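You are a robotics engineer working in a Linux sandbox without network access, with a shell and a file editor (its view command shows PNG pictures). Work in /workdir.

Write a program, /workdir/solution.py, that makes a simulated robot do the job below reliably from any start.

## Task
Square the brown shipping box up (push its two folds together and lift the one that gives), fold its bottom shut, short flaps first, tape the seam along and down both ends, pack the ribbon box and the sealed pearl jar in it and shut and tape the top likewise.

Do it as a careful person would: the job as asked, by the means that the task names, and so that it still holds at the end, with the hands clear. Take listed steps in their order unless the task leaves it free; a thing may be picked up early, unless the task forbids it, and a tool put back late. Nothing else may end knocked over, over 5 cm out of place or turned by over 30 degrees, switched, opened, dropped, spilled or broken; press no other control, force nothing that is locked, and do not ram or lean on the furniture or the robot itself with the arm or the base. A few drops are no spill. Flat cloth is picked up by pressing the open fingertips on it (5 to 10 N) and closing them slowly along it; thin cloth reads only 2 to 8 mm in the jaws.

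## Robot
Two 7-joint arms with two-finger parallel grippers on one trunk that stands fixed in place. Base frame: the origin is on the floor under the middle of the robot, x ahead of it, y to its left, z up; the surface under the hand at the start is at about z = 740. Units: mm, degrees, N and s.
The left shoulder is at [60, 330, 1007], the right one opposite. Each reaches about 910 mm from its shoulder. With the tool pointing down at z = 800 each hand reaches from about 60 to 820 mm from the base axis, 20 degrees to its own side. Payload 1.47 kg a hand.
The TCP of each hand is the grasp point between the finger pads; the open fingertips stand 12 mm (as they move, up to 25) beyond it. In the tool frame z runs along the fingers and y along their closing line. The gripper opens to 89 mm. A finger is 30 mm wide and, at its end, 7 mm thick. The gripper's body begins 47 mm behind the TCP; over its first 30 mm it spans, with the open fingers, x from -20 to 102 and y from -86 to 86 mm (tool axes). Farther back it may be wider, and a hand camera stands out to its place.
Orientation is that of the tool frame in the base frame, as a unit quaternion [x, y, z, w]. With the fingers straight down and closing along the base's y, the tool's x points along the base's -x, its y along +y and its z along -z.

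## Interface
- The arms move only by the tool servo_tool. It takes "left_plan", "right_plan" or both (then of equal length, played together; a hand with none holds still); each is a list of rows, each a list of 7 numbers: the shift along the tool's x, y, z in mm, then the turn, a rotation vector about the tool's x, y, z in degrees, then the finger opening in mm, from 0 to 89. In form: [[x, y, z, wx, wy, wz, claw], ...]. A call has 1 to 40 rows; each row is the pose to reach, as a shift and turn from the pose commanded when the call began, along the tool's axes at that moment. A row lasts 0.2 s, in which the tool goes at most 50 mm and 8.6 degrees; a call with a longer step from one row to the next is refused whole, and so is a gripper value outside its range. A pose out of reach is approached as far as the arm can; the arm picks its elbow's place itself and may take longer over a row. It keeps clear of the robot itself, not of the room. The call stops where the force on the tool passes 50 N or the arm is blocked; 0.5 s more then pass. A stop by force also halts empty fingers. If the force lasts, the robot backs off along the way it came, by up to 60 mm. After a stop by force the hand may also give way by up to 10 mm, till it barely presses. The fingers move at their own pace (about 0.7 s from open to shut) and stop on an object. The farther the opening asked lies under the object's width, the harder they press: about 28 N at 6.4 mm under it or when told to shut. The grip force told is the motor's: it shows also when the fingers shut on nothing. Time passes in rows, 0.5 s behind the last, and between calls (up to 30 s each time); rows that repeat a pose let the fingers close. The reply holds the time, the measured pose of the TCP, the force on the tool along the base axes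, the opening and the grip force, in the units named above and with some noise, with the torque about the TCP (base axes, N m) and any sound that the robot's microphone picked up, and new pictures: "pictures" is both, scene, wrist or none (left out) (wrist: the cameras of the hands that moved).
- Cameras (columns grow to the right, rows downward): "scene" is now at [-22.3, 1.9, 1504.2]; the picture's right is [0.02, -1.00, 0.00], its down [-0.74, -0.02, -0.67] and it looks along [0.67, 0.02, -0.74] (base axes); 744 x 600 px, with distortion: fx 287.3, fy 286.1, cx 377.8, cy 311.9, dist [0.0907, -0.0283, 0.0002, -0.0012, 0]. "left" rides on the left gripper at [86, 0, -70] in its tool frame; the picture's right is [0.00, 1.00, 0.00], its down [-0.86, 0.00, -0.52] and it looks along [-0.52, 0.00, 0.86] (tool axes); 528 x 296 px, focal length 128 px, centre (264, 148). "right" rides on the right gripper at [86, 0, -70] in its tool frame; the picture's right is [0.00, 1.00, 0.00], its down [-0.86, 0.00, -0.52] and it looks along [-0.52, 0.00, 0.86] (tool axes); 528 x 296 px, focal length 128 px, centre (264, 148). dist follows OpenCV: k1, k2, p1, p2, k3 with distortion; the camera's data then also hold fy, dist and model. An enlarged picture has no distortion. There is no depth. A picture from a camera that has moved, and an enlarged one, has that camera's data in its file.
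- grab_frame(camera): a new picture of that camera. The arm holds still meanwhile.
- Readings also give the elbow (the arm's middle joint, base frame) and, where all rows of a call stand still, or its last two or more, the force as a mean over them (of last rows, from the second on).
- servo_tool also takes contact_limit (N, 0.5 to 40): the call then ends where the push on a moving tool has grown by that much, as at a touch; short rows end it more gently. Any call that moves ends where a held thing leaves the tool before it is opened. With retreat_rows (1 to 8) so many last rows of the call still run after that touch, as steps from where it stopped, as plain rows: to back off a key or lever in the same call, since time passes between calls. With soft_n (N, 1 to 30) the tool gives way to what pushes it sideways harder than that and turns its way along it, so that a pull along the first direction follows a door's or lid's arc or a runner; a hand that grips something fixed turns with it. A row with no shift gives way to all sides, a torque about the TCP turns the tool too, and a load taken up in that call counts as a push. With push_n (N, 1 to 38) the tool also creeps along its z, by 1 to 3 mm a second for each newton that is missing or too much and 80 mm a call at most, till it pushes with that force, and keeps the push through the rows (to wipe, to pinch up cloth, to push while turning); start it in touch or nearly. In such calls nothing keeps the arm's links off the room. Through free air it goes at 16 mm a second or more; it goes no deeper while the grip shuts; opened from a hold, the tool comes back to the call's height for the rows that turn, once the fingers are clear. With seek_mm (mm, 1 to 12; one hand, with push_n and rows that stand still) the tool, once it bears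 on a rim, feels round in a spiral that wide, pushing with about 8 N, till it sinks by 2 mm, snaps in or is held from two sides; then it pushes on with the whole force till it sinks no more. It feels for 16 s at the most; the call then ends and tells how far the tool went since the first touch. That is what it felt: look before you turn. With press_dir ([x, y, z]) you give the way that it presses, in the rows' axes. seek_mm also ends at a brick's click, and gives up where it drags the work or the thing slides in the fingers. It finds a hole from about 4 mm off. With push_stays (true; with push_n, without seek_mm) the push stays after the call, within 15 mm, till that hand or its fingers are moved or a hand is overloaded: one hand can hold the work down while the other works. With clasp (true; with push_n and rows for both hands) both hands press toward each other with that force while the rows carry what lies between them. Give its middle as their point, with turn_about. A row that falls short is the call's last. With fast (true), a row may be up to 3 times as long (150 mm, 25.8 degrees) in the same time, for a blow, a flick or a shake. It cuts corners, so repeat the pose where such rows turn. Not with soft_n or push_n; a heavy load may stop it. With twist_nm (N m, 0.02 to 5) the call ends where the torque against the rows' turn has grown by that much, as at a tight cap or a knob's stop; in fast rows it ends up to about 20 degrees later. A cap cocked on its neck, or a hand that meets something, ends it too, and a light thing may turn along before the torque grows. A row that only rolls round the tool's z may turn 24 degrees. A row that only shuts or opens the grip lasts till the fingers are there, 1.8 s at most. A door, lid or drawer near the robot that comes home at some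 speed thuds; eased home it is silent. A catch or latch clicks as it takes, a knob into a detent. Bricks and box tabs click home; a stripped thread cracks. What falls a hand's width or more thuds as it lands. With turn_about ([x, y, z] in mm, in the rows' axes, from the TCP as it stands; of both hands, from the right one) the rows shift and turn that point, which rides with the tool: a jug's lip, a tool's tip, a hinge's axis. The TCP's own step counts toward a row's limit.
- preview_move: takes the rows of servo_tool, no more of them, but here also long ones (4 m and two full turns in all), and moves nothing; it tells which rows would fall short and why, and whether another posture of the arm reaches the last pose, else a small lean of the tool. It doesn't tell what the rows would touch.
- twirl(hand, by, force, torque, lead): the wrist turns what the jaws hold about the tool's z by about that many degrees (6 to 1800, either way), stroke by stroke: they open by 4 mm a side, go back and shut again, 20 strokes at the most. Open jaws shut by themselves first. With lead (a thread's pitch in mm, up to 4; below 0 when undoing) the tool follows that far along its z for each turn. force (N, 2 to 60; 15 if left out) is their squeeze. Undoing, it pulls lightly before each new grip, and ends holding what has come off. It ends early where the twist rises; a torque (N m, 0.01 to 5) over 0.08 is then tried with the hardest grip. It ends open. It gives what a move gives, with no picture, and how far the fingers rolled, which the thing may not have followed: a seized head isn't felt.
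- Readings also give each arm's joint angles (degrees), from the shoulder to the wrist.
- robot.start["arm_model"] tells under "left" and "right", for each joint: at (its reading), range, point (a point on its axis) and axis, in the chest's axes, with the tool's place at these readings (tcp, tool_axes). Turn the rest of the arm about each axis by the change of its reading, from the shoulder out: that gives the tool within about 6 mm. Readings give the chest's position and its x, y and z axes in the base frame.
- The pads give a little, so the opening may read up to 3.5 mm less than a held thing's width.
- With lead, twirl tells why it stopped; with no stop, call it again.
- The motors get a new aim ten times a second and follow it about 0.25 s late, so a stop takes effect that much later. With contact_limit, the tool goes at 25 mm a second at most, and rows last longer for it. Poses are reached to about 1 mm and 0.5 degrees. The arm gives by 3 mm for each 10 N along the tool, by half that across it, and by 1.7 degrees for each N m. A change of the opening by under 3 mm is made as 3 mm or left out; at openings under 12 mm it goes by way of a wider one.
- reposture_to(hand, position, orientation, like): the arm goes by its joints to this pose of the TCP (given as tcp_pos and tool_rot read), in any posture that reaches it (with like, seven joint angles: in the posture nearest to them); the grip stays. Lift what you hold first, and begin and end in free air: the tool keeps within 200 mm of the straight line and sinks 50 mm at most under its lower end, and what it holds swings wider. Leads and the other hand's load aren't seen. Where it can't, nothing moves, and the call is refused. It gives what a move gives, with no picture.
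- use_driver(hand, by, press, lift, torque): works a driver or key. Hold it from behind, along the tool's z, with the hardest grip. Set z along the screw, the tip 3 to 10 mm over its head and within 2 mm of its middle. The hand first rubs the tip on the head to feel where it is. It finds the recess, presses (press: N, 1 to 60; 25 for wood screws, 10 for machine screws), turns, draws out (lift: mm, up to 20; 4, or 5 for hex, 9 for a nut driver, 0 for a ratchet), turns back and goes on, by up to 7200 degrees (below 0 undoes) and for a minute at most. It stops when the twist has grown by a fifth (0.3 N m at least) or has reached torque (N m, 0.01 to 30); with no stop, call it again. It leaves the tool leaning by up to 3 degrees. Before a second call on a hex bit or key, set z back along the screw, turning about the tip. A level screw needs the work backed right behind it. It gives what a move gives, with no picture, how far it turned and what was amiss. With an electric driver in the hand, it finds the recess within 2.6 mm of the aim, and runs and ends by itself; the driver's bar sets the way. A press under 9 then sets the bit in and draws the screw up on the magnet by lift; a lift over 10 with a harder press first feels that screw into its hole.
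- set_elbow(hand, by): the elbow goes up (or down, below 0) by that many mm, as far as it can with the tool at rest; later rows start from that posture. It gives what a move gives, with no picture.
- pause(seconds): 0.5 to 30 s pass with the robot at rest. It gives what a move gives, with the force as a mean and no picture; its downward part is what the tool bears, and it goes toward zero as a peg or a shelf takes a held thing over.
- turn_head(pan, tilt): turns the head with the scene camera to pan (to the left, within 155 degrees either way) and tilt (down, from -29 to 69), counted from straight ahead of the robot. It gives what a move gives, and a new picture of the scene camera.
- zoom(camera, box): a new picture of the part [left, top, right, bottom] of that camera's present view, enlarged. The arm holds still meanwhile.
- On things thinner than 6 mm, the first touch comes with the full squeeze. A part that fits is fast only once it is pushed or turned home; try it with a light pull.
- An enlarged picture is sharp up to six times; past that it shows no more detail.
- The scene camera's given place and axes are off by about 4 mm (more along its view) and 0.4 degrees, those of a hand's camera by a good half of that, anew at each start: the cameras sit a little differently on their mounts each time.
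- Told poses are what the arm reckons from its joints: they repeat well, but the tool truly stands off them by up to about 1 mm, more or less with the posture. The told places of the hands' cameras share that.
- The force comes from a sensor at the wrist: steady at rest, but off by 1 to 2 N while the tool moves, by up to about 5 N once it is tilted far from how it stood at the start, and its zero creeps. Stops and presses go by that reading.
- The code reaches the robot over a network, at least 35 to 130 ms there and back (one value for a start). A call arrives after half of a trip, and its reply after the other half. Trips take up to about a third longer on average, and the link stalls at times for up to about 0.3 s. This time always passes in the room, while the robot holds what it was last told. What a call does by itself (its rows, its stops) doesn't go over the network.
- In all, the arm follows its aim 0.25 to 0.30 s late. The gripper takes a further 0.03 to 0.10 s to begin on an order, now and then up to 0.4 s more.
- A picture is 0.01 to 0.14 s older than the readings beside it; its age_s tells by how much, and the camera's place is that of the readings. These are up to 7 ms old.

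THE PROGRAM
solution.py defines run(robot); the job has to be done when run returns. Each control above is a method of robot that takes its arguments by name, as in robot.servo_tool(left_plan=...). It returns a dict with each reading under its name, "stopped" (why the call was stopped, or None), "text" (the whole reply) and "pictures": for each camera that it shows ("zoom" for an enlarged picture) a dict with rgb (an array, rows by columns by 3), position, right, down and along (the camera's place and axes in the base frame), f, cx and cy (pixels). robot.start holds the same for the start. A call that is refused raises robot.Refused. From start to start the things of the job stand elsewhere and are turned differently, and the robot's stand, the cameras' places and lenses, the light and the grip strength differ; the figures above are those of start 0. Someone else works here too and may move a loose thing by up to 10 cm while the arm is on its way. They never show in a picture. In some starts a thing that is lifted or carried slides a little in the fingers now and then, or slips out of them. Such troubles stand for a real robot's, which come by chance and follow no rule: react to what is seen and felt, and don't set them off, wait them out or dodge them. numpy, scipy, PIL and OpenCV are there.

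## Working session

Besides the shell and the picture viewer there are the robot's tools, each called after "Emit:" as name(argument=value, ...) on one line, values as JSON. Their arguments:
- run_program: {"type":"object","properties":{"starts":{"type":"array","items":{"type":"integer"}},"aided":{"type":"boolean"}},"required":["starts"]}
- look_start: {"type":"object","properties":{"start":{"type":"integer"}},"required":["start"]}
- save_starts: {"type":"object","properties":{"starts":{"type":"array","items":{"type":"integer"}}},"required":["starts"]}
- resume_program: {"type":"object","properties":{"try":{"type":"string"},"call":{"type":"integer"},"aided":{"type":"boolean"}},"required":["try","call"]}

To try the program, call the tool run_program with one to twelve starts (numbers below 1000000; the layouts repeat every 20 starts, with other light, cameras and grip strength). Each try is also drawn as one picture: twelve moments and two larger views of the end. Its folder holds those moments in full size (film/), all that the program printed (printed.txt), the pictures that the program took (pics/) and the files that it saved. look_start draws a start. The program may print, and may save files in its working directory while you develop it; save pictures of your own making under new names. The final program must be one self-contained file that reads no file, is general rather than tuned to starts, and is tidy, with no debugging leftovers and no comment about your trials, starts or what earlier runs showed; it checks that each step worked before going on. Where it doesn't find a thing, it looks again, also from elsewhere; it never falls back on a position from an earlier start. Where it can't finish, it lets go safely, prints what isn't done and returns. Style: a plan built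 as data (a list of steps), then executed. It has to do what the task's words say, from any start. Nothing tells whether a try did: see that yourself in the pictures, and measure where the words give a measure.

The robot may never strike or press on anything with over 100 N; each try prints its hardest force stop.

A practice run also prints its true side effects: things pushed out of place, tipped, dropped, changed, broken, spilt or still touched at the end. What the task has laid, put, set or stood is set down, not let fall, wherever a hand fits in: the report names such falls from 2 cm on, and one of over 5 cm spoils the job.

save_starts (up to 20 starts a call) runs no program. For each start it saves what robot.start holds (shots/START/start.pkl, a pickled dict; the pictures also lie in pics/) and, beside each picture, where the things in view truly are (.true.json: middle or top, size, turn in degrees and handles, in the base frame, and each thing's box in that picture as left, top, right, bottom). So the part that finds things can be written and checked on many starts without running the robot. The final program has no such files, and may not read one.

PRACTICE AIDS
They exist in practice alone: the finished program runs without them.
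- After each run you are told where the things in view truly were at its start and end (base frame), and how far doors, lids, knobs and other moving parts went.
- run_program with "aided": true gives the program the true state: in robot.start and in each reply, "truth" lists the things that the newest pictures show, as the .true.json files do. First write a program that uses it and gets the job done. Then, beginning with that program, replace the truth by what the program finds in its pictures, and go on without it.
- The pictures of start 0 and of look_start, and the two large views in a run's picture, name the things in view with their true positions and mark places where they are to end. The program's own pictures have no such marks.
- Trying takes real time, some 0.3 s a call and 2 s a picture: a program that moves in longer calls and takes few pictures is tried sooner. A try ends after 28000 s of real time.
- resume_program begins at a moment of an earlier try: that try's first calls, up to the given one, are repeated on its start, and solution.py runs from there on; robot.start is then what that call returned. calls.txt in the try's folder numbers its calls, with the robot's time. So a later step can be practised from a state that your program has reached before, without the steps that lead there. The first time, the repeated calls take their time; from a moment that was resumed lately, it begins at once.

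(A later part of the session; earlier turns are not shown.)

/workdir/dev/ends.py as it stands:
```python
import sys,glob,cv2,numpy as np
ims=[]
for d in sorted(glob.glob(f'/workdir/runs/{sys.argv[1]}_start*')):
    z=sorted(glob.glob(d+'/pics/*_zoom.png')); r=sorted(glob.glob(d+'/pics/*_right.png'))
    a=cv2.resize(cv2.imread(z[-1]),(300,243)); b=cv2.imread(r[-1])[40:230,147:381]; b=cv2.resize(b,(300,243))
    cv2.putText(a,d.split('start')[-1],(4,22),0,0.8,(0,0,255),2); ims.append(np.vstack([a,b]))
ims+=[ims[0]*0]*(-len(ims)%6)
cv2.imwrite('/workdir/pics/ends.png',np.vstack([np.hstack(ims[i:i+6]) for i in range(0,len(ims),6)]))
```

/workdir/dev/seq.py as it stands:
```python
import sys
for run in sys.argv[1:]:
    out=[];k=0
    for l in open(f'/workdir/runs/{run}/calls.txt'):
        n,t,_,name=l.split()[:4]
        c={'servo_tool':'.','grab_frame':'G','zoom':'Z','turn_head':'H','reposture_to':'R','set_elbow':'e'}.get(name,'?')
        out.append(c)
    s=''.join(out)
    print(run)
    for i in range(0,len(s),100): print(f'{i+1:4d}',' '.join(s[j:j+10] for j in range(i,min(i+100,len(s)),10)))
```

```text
truly, at the start (base frame, mm): ribbon box middle [379.0, -177.0, 764.0], turned -88.0 degrees; brown shipping box inside top [415.0, 213.0, 813.0], turned -119.0 degrees; sealed pearl jar middle [261.0, -91.0, 771.0], turned -105.0 degrees; brown shipping box left wall middle [478.0, 213.0, 748.0], turned to 2.0 degrees (shut 90.0, open 0.0); brown shipping box left top flap middle [558.0, 168.0, 748.0], turned to 0.0 degrees (shut 90.0, open 0.0); leaflet middle [746.0, 145.0, 873.0], turned -95.0 degrees; red tape gun middle [474.0, 503.0, 769.0], turned 0.0 degrees; brown shipping box right wall middle [380.0, 38.0, 744.0], turned to 2.0 degrees (shut 90.0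, open 0.0); brown shipping box back wall middle [395.0, 64.0, 751.0], turned to 178.0 degrees (shut 90.0, open 0.0); brown shipping box back top flap middle [479.0, 18.0, 751.0], turned to 0.0 degrees (shut 90.0, open 0.0); brown shipping box left bottom flap middle [397.0, 258.0, 748.0], turned to 0.0 degrees (shut 90.0, open 0.0); brown shipping box front top flap middle [547.0, 140.0, 742.0], turned to 0.0 degrees (shut 90.0, open 0.0); brown shipping box back bottom flap middle [311.0, 111.0, 751.0], turned to 0.0 degrees (shut 90.0, open 0.0); brown shipping box front bottom flap middle [379.0, 234.0, 742.0], turned to 0.0 degrees (shut 90.0, open 0.0); yarn peg middle [395.0, -365.0, 789.0], turned 90.0 degrees; yarn peg middle [345.0, -365.0, 789.0], turned 90.0 degrees
truly, at the end (base frame, mm): brown shipping box middle [412.0, 189.0, 802.0], turned -3.0 degrees; yarn peg middle [395.0, -365.0, 789.0], turned 90.0 degrees; yarn peg middle [345.0, -365.0, 789.0], turned 90.0 degrees; yarn peg middle [445.0, -365.0, 789.0], turned 90.0 degrees; yarn peg middle [495.0, -365.0, 789.0], turned 90.0 degrees; swift spindle middle [365.0, -417.0, 790.0], turned 90.0 degrees; brown shipping box front top flap middle [410.0, 154.0, 863.0], turned to 90.3 degrees (shut 90.0, open 0.0); bearing ring middle [425.0, -417.0, 768.0], turned 90.0 degrees; peg block middle [420.0, -393.0, 752.0], turned -90.0 degrees; bearing ring middle [485.0, -417.0, 768.0], turned 90.0 degrees; brown shipping box left top flap middle [345.0, 122.0, 859.0], turned to 90.3 degrees (shut 90.0, open 0.0); red tape gun middle [476.0, 497.0, 769.0], turned -1.0 degrees; brown shipping box right top flap middle [477.0, 112.0, 859.0], turned to 91.0 degrees (shut 90.0, open 0.0); brown shipping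 box back top flap middle [412.0, 81.0, 863.0], turned to 90.4 degrees (shut 90.0, open 0.0); upper foot middle [400.0, -515.0, 753.0], turned -2.0 degrees; brown shipping box left wall middle [309.0, 123.0, 802.0], turned to 87.2 degrees (shut 90.0, open 0.0)
truly, parts that move: brown shipping box left wall turns from 90 (shut) to 0 (open) degrees: 2 at the start, 2 to 135 on the way, 87.2 at the end; brown shipping box left top flap turns from 90 (shut) to 0 (open) degrees: 0 at the start, 0 to 165.5 on the way, 90.3 at the end; brown shipping box right wall turns from 90 (shut) to 0 (open) degrees: 2 at the start, 2 to 135 on the way, 87.2 at the end; brown shipping box back wall turns from 90 (shut) to 0 (open) degrees: 178 at the start, 45 to 178 on the way, 92.8 at the end; brown shipping box back top flap turns from 90 (shut) to 0 (open) degrees: 0 at the start, -111.1 to 90.4 on the way, 90.4 at the end; brown shipping box left bottom flap turns from 90 (shut) to 0 (open) degrees: 0 at the start, 0 to 169 on the way, 89.7 at the end; brown shipping box front top flap turns from 90 (shut) to 0 (open) degrees: 0 at the start, -106 to 90.4 on the way, 90.3 at the end; brown shipping box back bottom flap turns from 90 (shut) to 0 (open) degrees: 0 at the start, 0 to 90.6 on the way, 90 at the end
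The box is packed and taped.

start 159: the program ran to its end; ended at 829 s after 457 calls; force stops 0; side effects: none; picture: runs/069_start159/film.png
truly, at the start (base frame, mm): ribbon box middle [569.0, -134.0, 764.0], turned 55.0 degrees; brown shipping box inside top [454.0, 225.0, 813.0], turned -106.0 degrees; sealed pearl jar middle [389.0, -103.0, 771.0], turned -136.0 degrees; brown shipping box back top flap middle [562.0, 50.0, 751.0], turned to 0.0 degrees (shut 90.0, open 0.0); brown shipping box back wall middle [469.0, 76.0, 751.0], turned to 178.0 degrees (shut 90.0, open 0.0); brown shipping box left bottom flap middle [426.0, 264.0, 748.0], turned to 0.0 degrees (shut 90.0, open 0.0); brown shipping box front bottom flap middle [414.0, 237.0, 742.0], turned to 0.0 degrees (shut 90.0, open 0.0); brown shipping box left wall middle [515.0, 240.0, 748.0], turned to 2.0 degrees (shut 90.0, open 0.0); brown shipping box back bottom flap middle [376.0, 102.0, 751.0], turned to 0.0 degrees (shut 90.0, open 0.0); yarn peg middle [495.0, -415.0, 789.0], turned 90.0 degrees; yarn peg middle [545.0, -415.0, 789.0], turned 90.0 degrees; yarn peg middle [445.0, -415.0, 789.0], turned 90.0 degrees; yarn peg middle [595.0, -415.0, 789.0], turned 90.0 degrees; red tape gun middle [536.0, 442.0, 769.0], turned -1.0 degrees; brown shipping box left top flap middle [604.0, 215.0, 748.0], turned to 0.0 degrees (shut 90.0, open 0.0); brown shipping box front top flap middle [600.0, 185.0, 742.0], turned to 0.0 degrees (shut 90.0, open 0.0)
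truly, at the end (base frame, mm): brown shipping box middle [443.0, 216.0, 802.0], turned -2.0 degrees; brown shipping box front top flap middle [442.0, 180.0, 863.0], turned to 90.3 degrees (shut 90.0, open 0.0); yarn peg middle [445.0, -415.0, 789.0], turned 90.0 degrees; yarn peg middle [495.0, -415.0, 789.0], turned 90.0 degrees; brown shipping box left top flap middle [378.0, 148.0, 859.0], turned to 90.4 degrees (shut 90.0, open 0.0); swift spindle middle [465.0, -467.0, 790.0], turned 90.0 degrees; yarn peg middle [545.0, -415.0, 789.0], turned 90.0 degrees; brown shipping box right top flap middle [510.0, 141.0, 858.0], turned to 91.8 degrees (shut 90.0, open 0.0); brown shipping box back top flap middle [446.0, 108.0, 863.0], turned to 90.4 degrees (shut 90.0, open 0.0); red tape gun middle [540.0, 440.0, 769.0], turned -3.0 degrees; yarn peg middle [595.0, -415.0, 789.0], turned 90.0 degrees; bearing ring middle [525.0, -467.0, 768.0], turned 90.0 degrees; brown shipping box left wall middle [342.0, 147.0, 802.0], turned to 87.2 degrees (shut 90.0, open 0.0); peg block middle [520.0, -442.0, 752.0], turned -90.0 degrees; bearing ring middle [585.0, -467.0, 768.0], turned 90.0 degrees; brown shipping box right wall middle [546.0, 142.0, 802.0], turned to 87.2 degrees (shut 90.0, open 0.0)
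truly, parts that move: brown shipping box back top flap turns from 90 (shut) to 0 (open) degrees: 0 at the start, -107.2 to 90.4 on the way, 90.4 at the end; brown shipping box back wall turns from 90 (shut) to 0 (open) degrees: 178 at the start, 45 to 178 on the way, 92.8 at the end; brown shipping box left bottom flap turns from 90 (shut) to 0 (open) degrees: 0 at the start, 0 to 168.4 on the way, 89.7 at the end; brown shipping box front bottom flap turns from 90 (shut) to 0 (open) degrees: 0 at the start, 0 to 90.5 on the way, 90 at the end; brown shipping box left wall turns from 90 (shut) to 0 (open) degrees: 2 at the start, 2 to 135 on the way, 87.2 at the end; brown shipping box back bottom flap turns from 90 (shut) to 0 (open) degrees: 0 at the start, 0 to 90.5 on the way, 90 at the end; brown shipping box left top flap turns from 90 (shut) to 0 (open) degrees: 0 at the start, 0 to 161.9 on the way, 90.4 at the end; brown shipping box front top flap turns from 90 (shut) to 0 (open) degrees: 0 at the start, -110 to 90.4 on the way, 90.3 at the end
pack the ribbon box: the ribbon box is not between the fingers
The box is packed and taped.

start 163: the program ran to its end; ended at 891 s after 475 calls; force stops 0; side effects: none; picture: runs/069_start163/film.png
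truly, at the start (base frame, mm): ribbon box middle [504.0, -194.0, 764.0], turned -106.0 degrees; brown shipping box inside top [462.0, 218.0, 813.0], turned -133.0 degrees; sealed pearl jar middle [407.0, -154.0, 771.0], turned 76.0 degrees; brown shipping box back top flap middle [477.0, 13.0, 751.0], turned to 0.0 degrees (shut 90.0, open 0.0); brown shipping box right wall middle [386.0, 56.0, 744.0], turned to 2.0 degrees (shut 90.0, open 0.0); brown shipping box back wall middle [407.0, 79.0, 751.0], turned to 178.0 degrees (shut 90.0, open 0.0); brown shipping box left bottom flap middle [454.0, 266.0, 748.0], turned to 0.0 degrees (shut 90.0, open 0.0); brown shipping box front bottom flap middle [431.0, 247.0, 742.0], turned to 0.0 degrees (shut 90.0, open 0.0); brown shipping box back bottom flap middle [336.0, 144.0, 751.0], turned to 0.0 degrees (shut 90.0, open 0.0); brown shipping box right bottom flap middle [318.0, 119.0, 744.0], turned to -0.0 degrees (shut 90.0, open 0.0); brown shipping box front top flap middle [572.0, 116.0, 742.0], turned to 0.0 degrees (shut 90.0, open 0.0); brown shipping box left wall middle [522.0, 203.0, 748.0], turned to 2.0 degrees (shut 90.0, open 0.0); red tape gun middle [504.0, 416.0, 769.0], turned -15.0 degrees; yarn peg middle [445.0, -465.0, 789.0], turned 90.0 degrees; yarn peg middle [495.0, -465.0, 789.0], turned 90.0 degrees; brown shipping box left top flap middle [590.0, 141.0, 748.0], turned to 0.0 degrees (shut 90.0, open 0.0)
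truly, at the end (base frame, mm): brown shipping box middle [444.0, 146.0, 802.0], turned -2.0 degrees; yarn peg middle [445.0, -465.0, 789.0], turned 90.0 degrees; yarn peg middle [495.0, -465.0, 789.0], turned 90.0 degrees; red tape gun middle [505.0, 411.0, 769.0], turned -16.0 degrees; brown shipping box front top flap middle [443.0, 111.0, 863.0], turned to 90.3 degrees (shut 90.0, open 0.0); yarn peg middle [545.0, -465.0, 789.0], turned 90.0 degrees; swift spindle middle [465.0, -517.0, 790.0], turned 90.0 degrees; brown shipping box left top flap middle [379.0, 78.0, 859.0], turned to 90.2 degrees (shut 90.0, open 0.0); yarn peg middle [595.0, -465.0, 789.0], turned 90.0 degrees; bearing ring middle [525.0, -517.0, 768.0], turned 90.0 degrees; peg block middle [520.0, -493.0, 752.0], turned -90.0 degrees; brown shipping box right top flap middle [511.0, 71.0, 859.0], turned to 91.0 degrees (shut 90.0, open 0.0)
truly, parts that move: brown shipping box back top flap turns from 90 (shut) to 0 (open) degrees: 0 at the start, -110.7 to 90.4 on the way, 90.4 at the end; brown shipping box right wall turns from 90 (shut) to 0 (open) degrees: 2 at the start, 2 to 135 on the way, 87.2 at the end; brown shipping box back wall turns from 90 (shut) to 0 (open) degrees: 178 at the start, 45 to 178 on the way, 92.8 at the end; brown shipping box left bottom flap turns from 90 (shut) to 0 (open) degrees: 0 at the start, 0 to 168.2 on the way, 89.7 at the end; brown shipping box front bottom flap turns from 90 (shut) to 0 (open) degrees: 0 at the start, 0 to 90.6 on the way, 90 at the end; brown shipping box back bottom flap turns from 90 (shut) to 0 (open) degrees: 0 at the start, 0 to 90.6 on the way, 90 at the end; brown shipping box right bottom flap turns from 90 (shut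) to 0 (open) degrees: -0 at the start, -0 to 165.8 on the way, 89.7 at the end; brown shipping box front top flap turns from 90 (shut) to 0 (open) degrees: 0 at the start, -107.2 to 90.4 on the way, 90.3 at the end
pack the ribbon box: the ribbon box is not between the fingers
The box is packed and taped.

start 166: the program ran to its end; ended at 795 s after 444 calls; force stops 0; side effects: none; picture: runs/069_start166/film.png
truly, at the start (base frame, mm): ribbon box middle [508.0, -362.0, 764.0], turned -164.0 degrees; brown shipping box inside top [445.0, -21.0, 813.0], turned -85.0 degrees; sealed pearl jar middle [306.0, -368.0, 771.0], turned 107.0 degrees; yarn peg middle [495.0, -565.0, 789.0], turned 90.0 degrees; yarn peg middle [545.0, -565.0, 789.0], turned 90.0 degrees; yarn peg middle [445.0, -565.0, 789.0], turned 90.0 degrees; brown shipping box left wall middle [497.0, 14.0, 748.0], turned to 2.0 degrees (shut 90.0, open 0.0); brown shipping box left bottom flap middle [405.0, 5.0, 748.0], turned to 0.0 degrees (shut 90.0, open 0.0); brown shipping box back wall middle [512.0, -155.0, 751.0], turned to 178.0 degrees (shut 90.0, open 0.0); yarn peg middle [395.0, -565.0, 789.0], turned 90.0 degrees; brown shipping box front bottom flap middle [403.0, -25.0, 742.0], turned to 0.0 degrees (shut 90.0, open 0.0); brown shipping box back bottom flap middle [416.0, -164.0, 751.0], turned to 0.0 degrees (shut 90.0, open 0.0); brown shipping box left top flap middle [589.0, 22.0, 748.0], turned to 0.0 degrees (shut 90.0, open 0.0); brown shipping box back top flap middle [608.0, -147.0, 751.0], turned to 0.0 degrees (shut 90.0, open 0.0); brown shipping box front top flap middle [595.0, -7.0, 742.0], turned to 0.0 degrees (shut 90.0, open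 0.0); peg block middle [470.0, -592.0, 752.0], turned -90.0 degrees
truly, at the end (base frame, mm): brown shipping box middle [442.0, 134.0, 802.0], turned -2.0 degrees; brown shipping box front top flap middle [441.0, 98.0, 863.0], turned to 90.3 degrees (shut 90.0, open 0.0); yarn peg middle [395.0, -565.0, 789.0], turned 90.0 degrees; red tape gun middle [542.0, 327.0, 769.0], turned -17.0 degrees; yarn peg middle [445.0, -565.0, 789.0], turned 90.0 degrees; yarn peg middle [495.0, -565.0, 789.0], turned 90.0 degrees; brown shipping box left top flap middle [377.0, 66.0, 859.0], turned to 90.2 degrees (shut 90.0, open 0.0); yarn peg middle [545.0, -565.0, 789.0], turned 90.0 degrees
truly, parts that move: brown shipping box left wall turns from 90 (shut) to 0 (open) degrees: 2 at the start, 2 to 135 on the way, 87.2 at the end; brown shipping box left bottom flap turns from 90 (shut) to 0 (open) degrees: 0 at the start, 0 to 168.9 on the way, 89.7 at the end; brown shipping box back wall turns from 90 (shut) to 0 (open) degrees: 178 at the start, 45 to 178 on the way, 92.8 at the end; brown shipping box front bottom flap turns from 90 (shut) to 0 (open) degrees: 0 at the start, 0 to 90.4 on the way, 90 at the end; brown shipping box back bottom flap turns from 90 (shut) to 0 (open) degrees: 0 at the start, 0 to 90.4 on the way, 90 at the end; brown shipping box left top flap turns from 90 (shut) to 0 (open) degrees: 0 at the start, 0 to 162.9 on the way, 90.2 at the end; brown shipping box back top flap turns from 90 (shut) to 0 (open) degrees: 0 at the start, -108.5 to 90.4 on the way, 90.4 at the end; brown shipping box front top flap turns from 90 (shut) to 0 (open) degrees: 0 at the start, -107.9 to 90.4 on the way, 90.3 at the end
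The box is packed and taped.

start 167: the program ran to its end; ended at 931 s after 530 calls; force stops 0; side effects: none; picture: runs/069_start167/film.png
truly, at the start (base frame, mm): brown shipping box middle [378.0, 149.0, 742.0], turned -12.0 degrees; ribbon box middle [707.0, -98.0, 764.0], turned 5.0 degrees; brown shipping box inside top [366.0, 95.0, 813.0], turned -12.0 degrees; sealed pearl jar middle [415.0, -107.0, 771.0], turned 12.0 degrees; brown shipping box left top flap middle [368.0, 245.0, 748.0], turned to 0.0 degrees (shut 90.0, open 0.0); brown shipping box front top flap middle [398.0, 243.0, 742.0], turned to 0.0 degrees (shut 90.0, open 0.0); brown shipping box left wall middle [348.0, 155.0, 748.0], turned to 2.0 degrees (shut 90.0, open 0.0); brown shipping box back top flap middle [535.0, 214.0, 751.0], turned to 0.0 degrees (shut 90.0, open 0.0); brown shipping box back wall middle [515.0, 120.0, 751.0], turned to 178.0 degrees (shut 90.0, open 0.0); brown shipping box left bottom flap middle [329.0, 65.0, 748.0], turned to 0.0 degrees (shut 90.0, open 0.0); brown shipping box front bottom flap middle [358.0, 55.0, 742.0], turned to 0.0 degrees (shut 90.0, open 0.0); brown shipping box back bottom flap middle [494.0, 25.0, 751.0], turned to 0.0 degrees (shut 90.0, open 0.0); yarn peg middle [445.0, -415.0, 789.0], turned 90.0 degrees; yarn peg middle [395.0, -415.0, 789.0], turned 90.0 degrees; yarn peg middle [495.0, -415.0, 789.0], turned 90.0 degrees; yarn peg middle [545.0, -415.0, 789.0], turned 90.0 degrees
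truly, at the end (base frame, mm): brown shipping box middle [442.0, 188.0, 802.0], turned -2.0 degrees; yarn peg middle [395.0, -415.0, 789.0], turned 90.0 degrees; yarn peg middle [445.0, -415.0, 789.0], turned 90.0 degrees; yarn peg middle [495.0, -415.0, 789.0], turned 90.0 degrees; brown shipping box front top flap middle [440.0, 152.0, 863.0], turned to 90.3 degrees (shut 90.0, open 0.0); swift spindle middle [415.0, -467.0, 790.0], turned 90.0 degrees; yarn peg middle [545.0, -415.0, 789.0], turned 90.0 degrees; red tape gun middle [486.0, 451.0, 769.0], turned -16.0 degrees; brown shipping box left top flap middle [376.0, 120.0, 859.0], turned to 90.2 degrees (shut 90.0, open 0.0); bearing ring middle [475.0, -467.0, 768.0], turned 90.0 degrees; peg block middle [470.0, -442.0, 752.0], turned -90.0 degrees; brown shipping box right top flap middle [509.0, 112.0, 859.0], turned to 90.9 degrees (shut 90.0, open 0.0); bearing ring middle [535.0, -467.0, 768.0], turned 90.0 degrees; brown shipping box back top flap middle [444.0, 80.0, 863.0], turned to 90.4 degrees (shut 90.0, open 0.0); brown shipping box left wall middle [341.0, 119.0, 802.0], turned to 87.2 degrees (shut 90.0, open 0.0); upper foot middle [450.0, -565.0, 753.0], turned -2.0 degrees
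truly, parts that move: brown shipping box left top flap turns from 90 (shut) to 0 (open) degrees: 0 at the start, 0 to 165.2 on the way, 90.2 at the end; brown shipping box front top flap turns from 90 (shut) to 0 (open) degrees: 0 at the start, -106.7 to 90.4 on the way, 90.3 at the end; brown shipping box left wall turns from 90 (shut) to 0 (open) degrees: 2 at the start, 2 to 135 on the way, 87.2 at the end; brown shipping box back top flap turns from 90 (shut) to 0 (open) degrees: 0 at the start, -112.4 to 90.4 on the way, 90.4 at the end; brown shipping box back wall turns from 90 (shut) to 0 (open) degrees: 178 at the start, 45 to 178 on the way, 92.8 at the end; brown shipping box left bottom flap turns from 90 (shut) to 0 (open) degrees: 0 at the start, 0 to 168.7 on the way, 89.7 at the end; brown shipping box front bottom flap turns from 90 (shut) to 0 (open) degrees: 0 at the start, 0 to 90.6 on the way, 90 at the end; brown shipping box back bottom flap turns from 90 (shut) to 0 (open) degrees: 0 at the start, 0 to 90.6 on the way, 90 at the end
pack the pearl jar: the fingers met something at the pearl jar
tape the top: stopped in row 13 (left hand): the held thing left the tool; the commanded pose is now the measured one
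The box is packed and taped.

start 169: the program ran to its end; ended at 907 s after 506 calls; force stops 1, the hardest at 53 N; side effects: none; picture: runs/069_start169/film.png
truly, at the start (base frame, mm): ribbon box middle [594.0, -193.0, 764.0], turned -73.0 degrees; brown shipping box inside top [436.0, 177.0, 813.0], turned -119.0 degrees; sealed pearl jar middle [391.0, -135.0, 771.0], turned -81.0 degrees; brown shipping box left bottom flap middle [417.0, 222.0, 748.0], turned to 0.0 degrees (shut 90.0, open 0.0); brown shipping box left wall middle [498.0, 177.0, 748.0], turned to 2.0 degrees (shut 90.0, open 0.0); brown shipping box front bottom flap middle [399.0, 198.0, 742.0], turned to 0.0 degrees (shut 90.0, open 0.0); brown shipping box back top flap middle [500.0, -18.0, 751.0], turned to 0.0 degrees (shut 90.0, open 0.0); red tape gun middle [544.0, 378.0, 769.0], turned -4.0 degrees; brown shipping box back wall middle [416.0, 29.0, 751.0], turned to 178.0 degrees (shut 90.0, open 0.0); brown shipping box left top flap middle [579.0, 133.0, 748.0], turned to 0.0 degrees (shut 90.0, open 0.0); brown shipping box front top flap middle [568.0, 104.0, 742.0], turned to 0.0 degrees (shut 90.0, open 0.0); brown shipping box back bottom flap middle [332.0, 75.0, 751.0], turned to 0.0 degrees (shut 90.0, open 0.0); yarn peg middle [445.0, -465.0, 789.0], turned 90.0 degrees; yarn peg middle [495.0, -465.0, 789.0], turned 90.0 degrees; yarn peg middle [545.0, -465.0, 789.0], turned 90.0 degrees; yarn peg middle [595.0, -465.0, 789.0], turned 90.0 degrees
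truly, at the end (base frame, mm): brown shipping box middle [442.0, 165.0, 802.0], turned -2.0 degrees; yarn peg middle [445.0, -465.0, 789.0], turned 90.0 degrees; yarn peg middle [495.0, -465.0, 789.0], turned 90.0 degrees; brown shipping box front top flap middle [441.0, 130.0, 863.0], turned to 90.3 degrees (shut 90.0, open 0.0); yarn peg middle [545.0, -465.0, 789.0], turned 90.0 degrees; swift spindle middle [465.0, -517.0, 790.0], turned 90.0 degrees; brown shipping box left top flap middle [377.0, 97.0, 859.0], turned to 90.3 degrees (shut 90.0, open 0.0); red tape gun middle [547.0, 373.0, 769.0], turned -6.0 degrees; yarn peg middle [595.0, -465.0, 789.0], turned 90.0 degrees; bearing ring middle [525.0, -517.0, 768.0], turned 90.0 degrees; brown shipping box right top flap middle [509.0, 90.0, 858.0], turned to 91.0 degrees (shut 90.0, open 0.0); peg block middle [520.0, -492.0, 752.0], turned -90.0 degrees; brown shipping box back top flap middle [445.0, 57.0, 863.0], turned to 90.4 degrees (shut 90.0, open 0.0); brown shipping box left wall middle [341.0, 97.0, 802.0], turned to 87.2 degrees (shut 90.0, open 0.0)
truly, parts that move: brown shipping box left bottom flap turns from 90 (shut) to 0 (open) degrees: 0 at the start, 0 to 169.4 on the way, 89.7 at the end; brown shipping box left wall turns from 90 (shut) to 0 (open) degrees: 2 at the start, 2 to 135 on the way, 87.2 at the end; brown shipping box front bottom flap turns from 90 (shut) to 0 (open) degrees: 0 at the start, -0.2 to 90.4 on the way, 90 at the end; brown shipping box back top flap turns from 90 (shut) to 0 (open) degrees: 0 at the start, -110.8 to 90.4 on the way, 90.4 at the end; brown shipping box back wall turns from 90 (shut) to 0 (open) degrees: 178 at the start, 45 to 178 on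 the way, 92.8 at the end; brown shipping box left top flap turns from 90 (shut) to 0 (open) degrees: 0 at the start, 0 to 162.5 on the way, 90.3 at the end; brown shipping box front top flap turns from 90 (shut) to 0 (open) degrees: 0 at the start, -105.4 to 90.4 on the way, 90.3 at the end; brown shipping box back bottom flap turns from 90 (shut) to 0 (open) degrees: 0 at the start, -1.5 to 90.5 on the way, 90 at the end
fold the bottom's short flaps: stopped in row 23 (left hand): the force on the tool passed its limit at 53 N (the readings are from after the stop); the commanded pose is now the measured one
The box is packed and taped.
```

```bash
cd /workdir; python3 dev/ends.py 069; python3 dev/seq.py 069_start169 069_start159 069_start163 069_start167; cat dev/pc.py
```

```text
069_start169
   1 .eRRHZ...Z ..Z..Z...Z .......RZ. ..Z....... ZZ...Z.... ........RZ Z..Z...... .......Z.. e.Z....... .....RZZ..
 101 ...Z...... ..Z......Z .......... .Z..Z..... ..Z..eZ... .......... ZZ..G.G..G .G........ ..GZ..G... ..........
 201 .......... .......G.. .......... .......... .......... G......G.. .....ZZZ.. .Z........ .....RZZ.. .Z........
 301 .....RRZZ. ..Z....... ZZZ.G.G... Z......G.. ZZ.G.G...Z ......G..Z .....Z.... ......Z..Z ......Z... Z.......ZZ
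 401 ..G.G..G.G .......... GZ..G..... .......... .......... .......G.. .......... .......... .........G ......G...
 501 ....ZZ
069_start159
   1 .eRRHZ...Z ..Z..Z...Z .......ZZ. ..Z....... .....ZZ..e .Z........ ....ZZ.... .Z........ ..RZ...Z.. .....ZZ..G
 101 .G..G.G... .......GZ. .G........ .......... .......... ..G....... .......... .......... ...G...... G.......ZZ
 201 Z...Z..... ........RZ Z...Z..... ........RR ZZ...Z.... ...ZZZ.G.G ....ZZ.G.G ...Z...... G..RZZ.G.G ...Z......
 301 G..Z.....Z .......... Z...Z..... .Z...Z.... ...RZZ..G. G..G.G.... ......GZ.. G......... .......... ..........
 401 .....G.... .......... .......... .......... G......G.. .....ZZ
069_start163
   1 .eRRHZ...Z ..Z..Z...Z .......ZZ. ..Z....... .....ZZ..Z .......... ...Z.e.e.e Z......... ...ZZ..... Z.........
 101 .Z..Z..... ..RZZ..G.G ..G.G....e ......GZ.. eG........ .......... .......... ...G...... .......... ..........
 201 ...G...... .G.......Z ZZ...Z.... .........R RZZ...Z... .......... RRZZ...Z.. .....ZZZ.G .G....ZZ.G .G...Z....
 301 ..G..RZZ.G .G...Z.... ..G..Z.... .Z........ ..Z..Z.... ..Z..Z.... ...ZZ..G.G ..G.G..... ....e.GZ.. G.........
 401 .......... .......... ....G..... .......... .......... .......G.. .....G.... ...ZZ
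069_start167
   1 .RRHZ...Z. .Z..Z...Z. ......RZ.. .Z.......R Z...Z..... ..ZZ...Z.. .......... ZZ..Z..... .......RZ. e.e.Z.....
 101 .......RZZ .....Z.... ......Z... Z.......RZ Z..G.G..G. G....e.... .e.GZ..G.. .......... .......... .........G
 201 .......... .......... .......... ..G....... G.......RZ ZZ...Z.... .........R ZZ...Z.... .........R RZZ...Z...
 301 ....ZZZ.G. G...Z..... .G..ZZ.G.G ...ZZ.G.G. ..Z......G ..Z.....Z. .........Z ...Z...... Z...Z..... ..ZZ..G.G.
 401 .G...Z.e.e .........Z ZZ..G.G..G .G....e... ...GZ..G.. .......... .......... .......G.. .......... ..........
 501 .......... ..G....... G.......ZZ
"""pc.py RUN call... : picture file taken at that call (final-build runs too)."""
import sys, glob
def table(run):
    calls=[l.split() for l in open(f'/workdir/runs/{run}/calls.txt') if l.strip()]
    calls=[int(c[0]) for c in calls if c[3] in ('zoom','grab_frame')]
    P=[p for p in sorted(glob.glob(f'/workdir/runs/{run}/pics/*.png')) if not p.endswith('_scene.png') and not p.split('/')[-1].startswith('000_')]
    assert len(calls)==len(P),(len(calls),len(P))
    return dict(zip(calls,P))
if __name__=='__main__':
    T=table(sys.argv[1])
    print(*(T[max(k for k in T if k<=int(n))] for n in sys.argv[2:]))
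```

View /workdir/pics/ends.png

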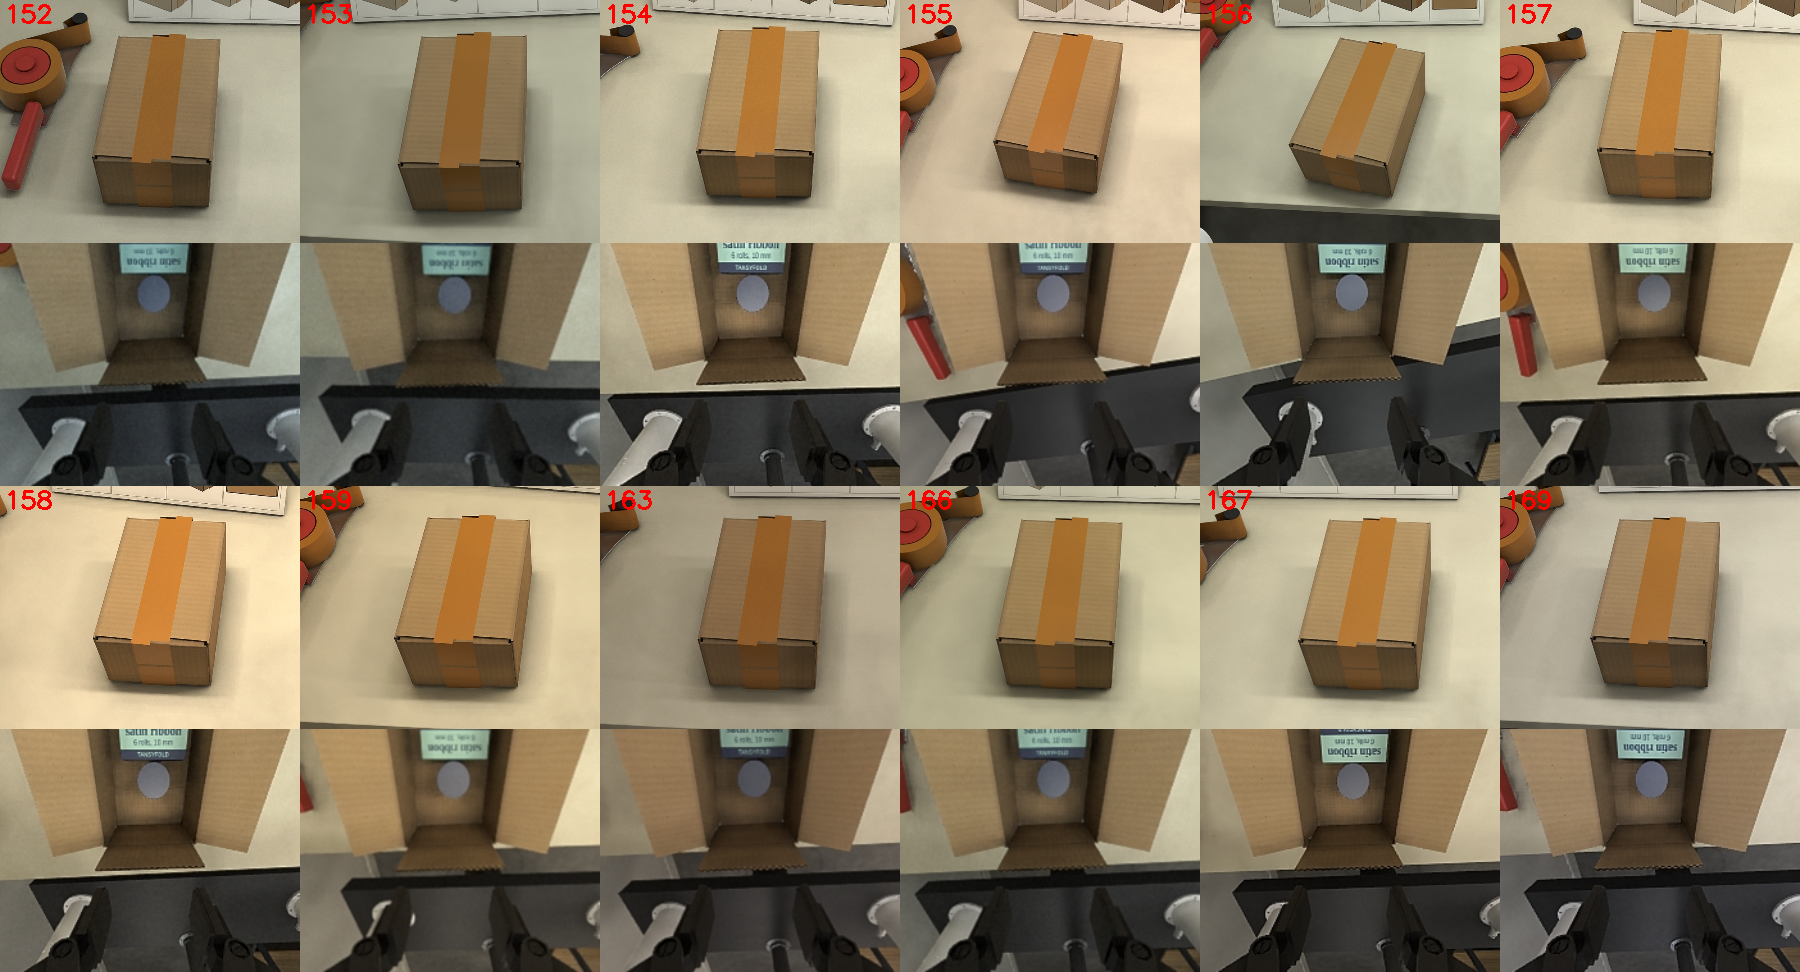

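```bash
cd /workdir && cat dev/mont.py | head -12; python3 dev/mont.py pics/m1.png 4 0.62 $(python3 dev/pc.py 069_start159 256 258 260 266) $(python3 dev/pc.py 069_start163 278 280 282 288) $(python3 dev/pc.py 069_start167 326 328 330 335); sed -n '256,268p' runs/069_start159/calls.txt | tr '\n' ';'
```

```text
import sys
from PIL import Image, ImageDraw
# usage: mont.py out cols [scale] files...
out,cols=sys.argv[1],int(sys.argv[2]); fs=sys.argv[3:]; sc=1.0
try: sc=float(fs[0]); fs=fs[1:]
except ValueError: pass
ims=[Image.open(f).convert('RGB') for f in fs]
ims=[i.resize((int(i.width*sc),int(i.height*sc)),Image.LANCZOS) for i in ims]
w=max(i.width for i in ims)
rows=[ims[k:k+cols] for k in range(0,len(ims),cols)]
W=Image.new('RGB',(w*cols,sum(max(i.height for i in r) for r in rows)))
y=0;n=0
256 463.0 s zoom;257 466.3 s servo_tool;258 466.4 s grab_frame;259 468.2 s servo_tool;260 468.3 s grab_frame;261 471.6 s servo_tool;262 473.4 s servo_tool;263 475.8 s servo_tool;264 478.6 s servo_tool;265 478.8 s zoom;266 479.7 s zoom;267 483.4 s servo_tool;268 483.5 s grab_frame;
```

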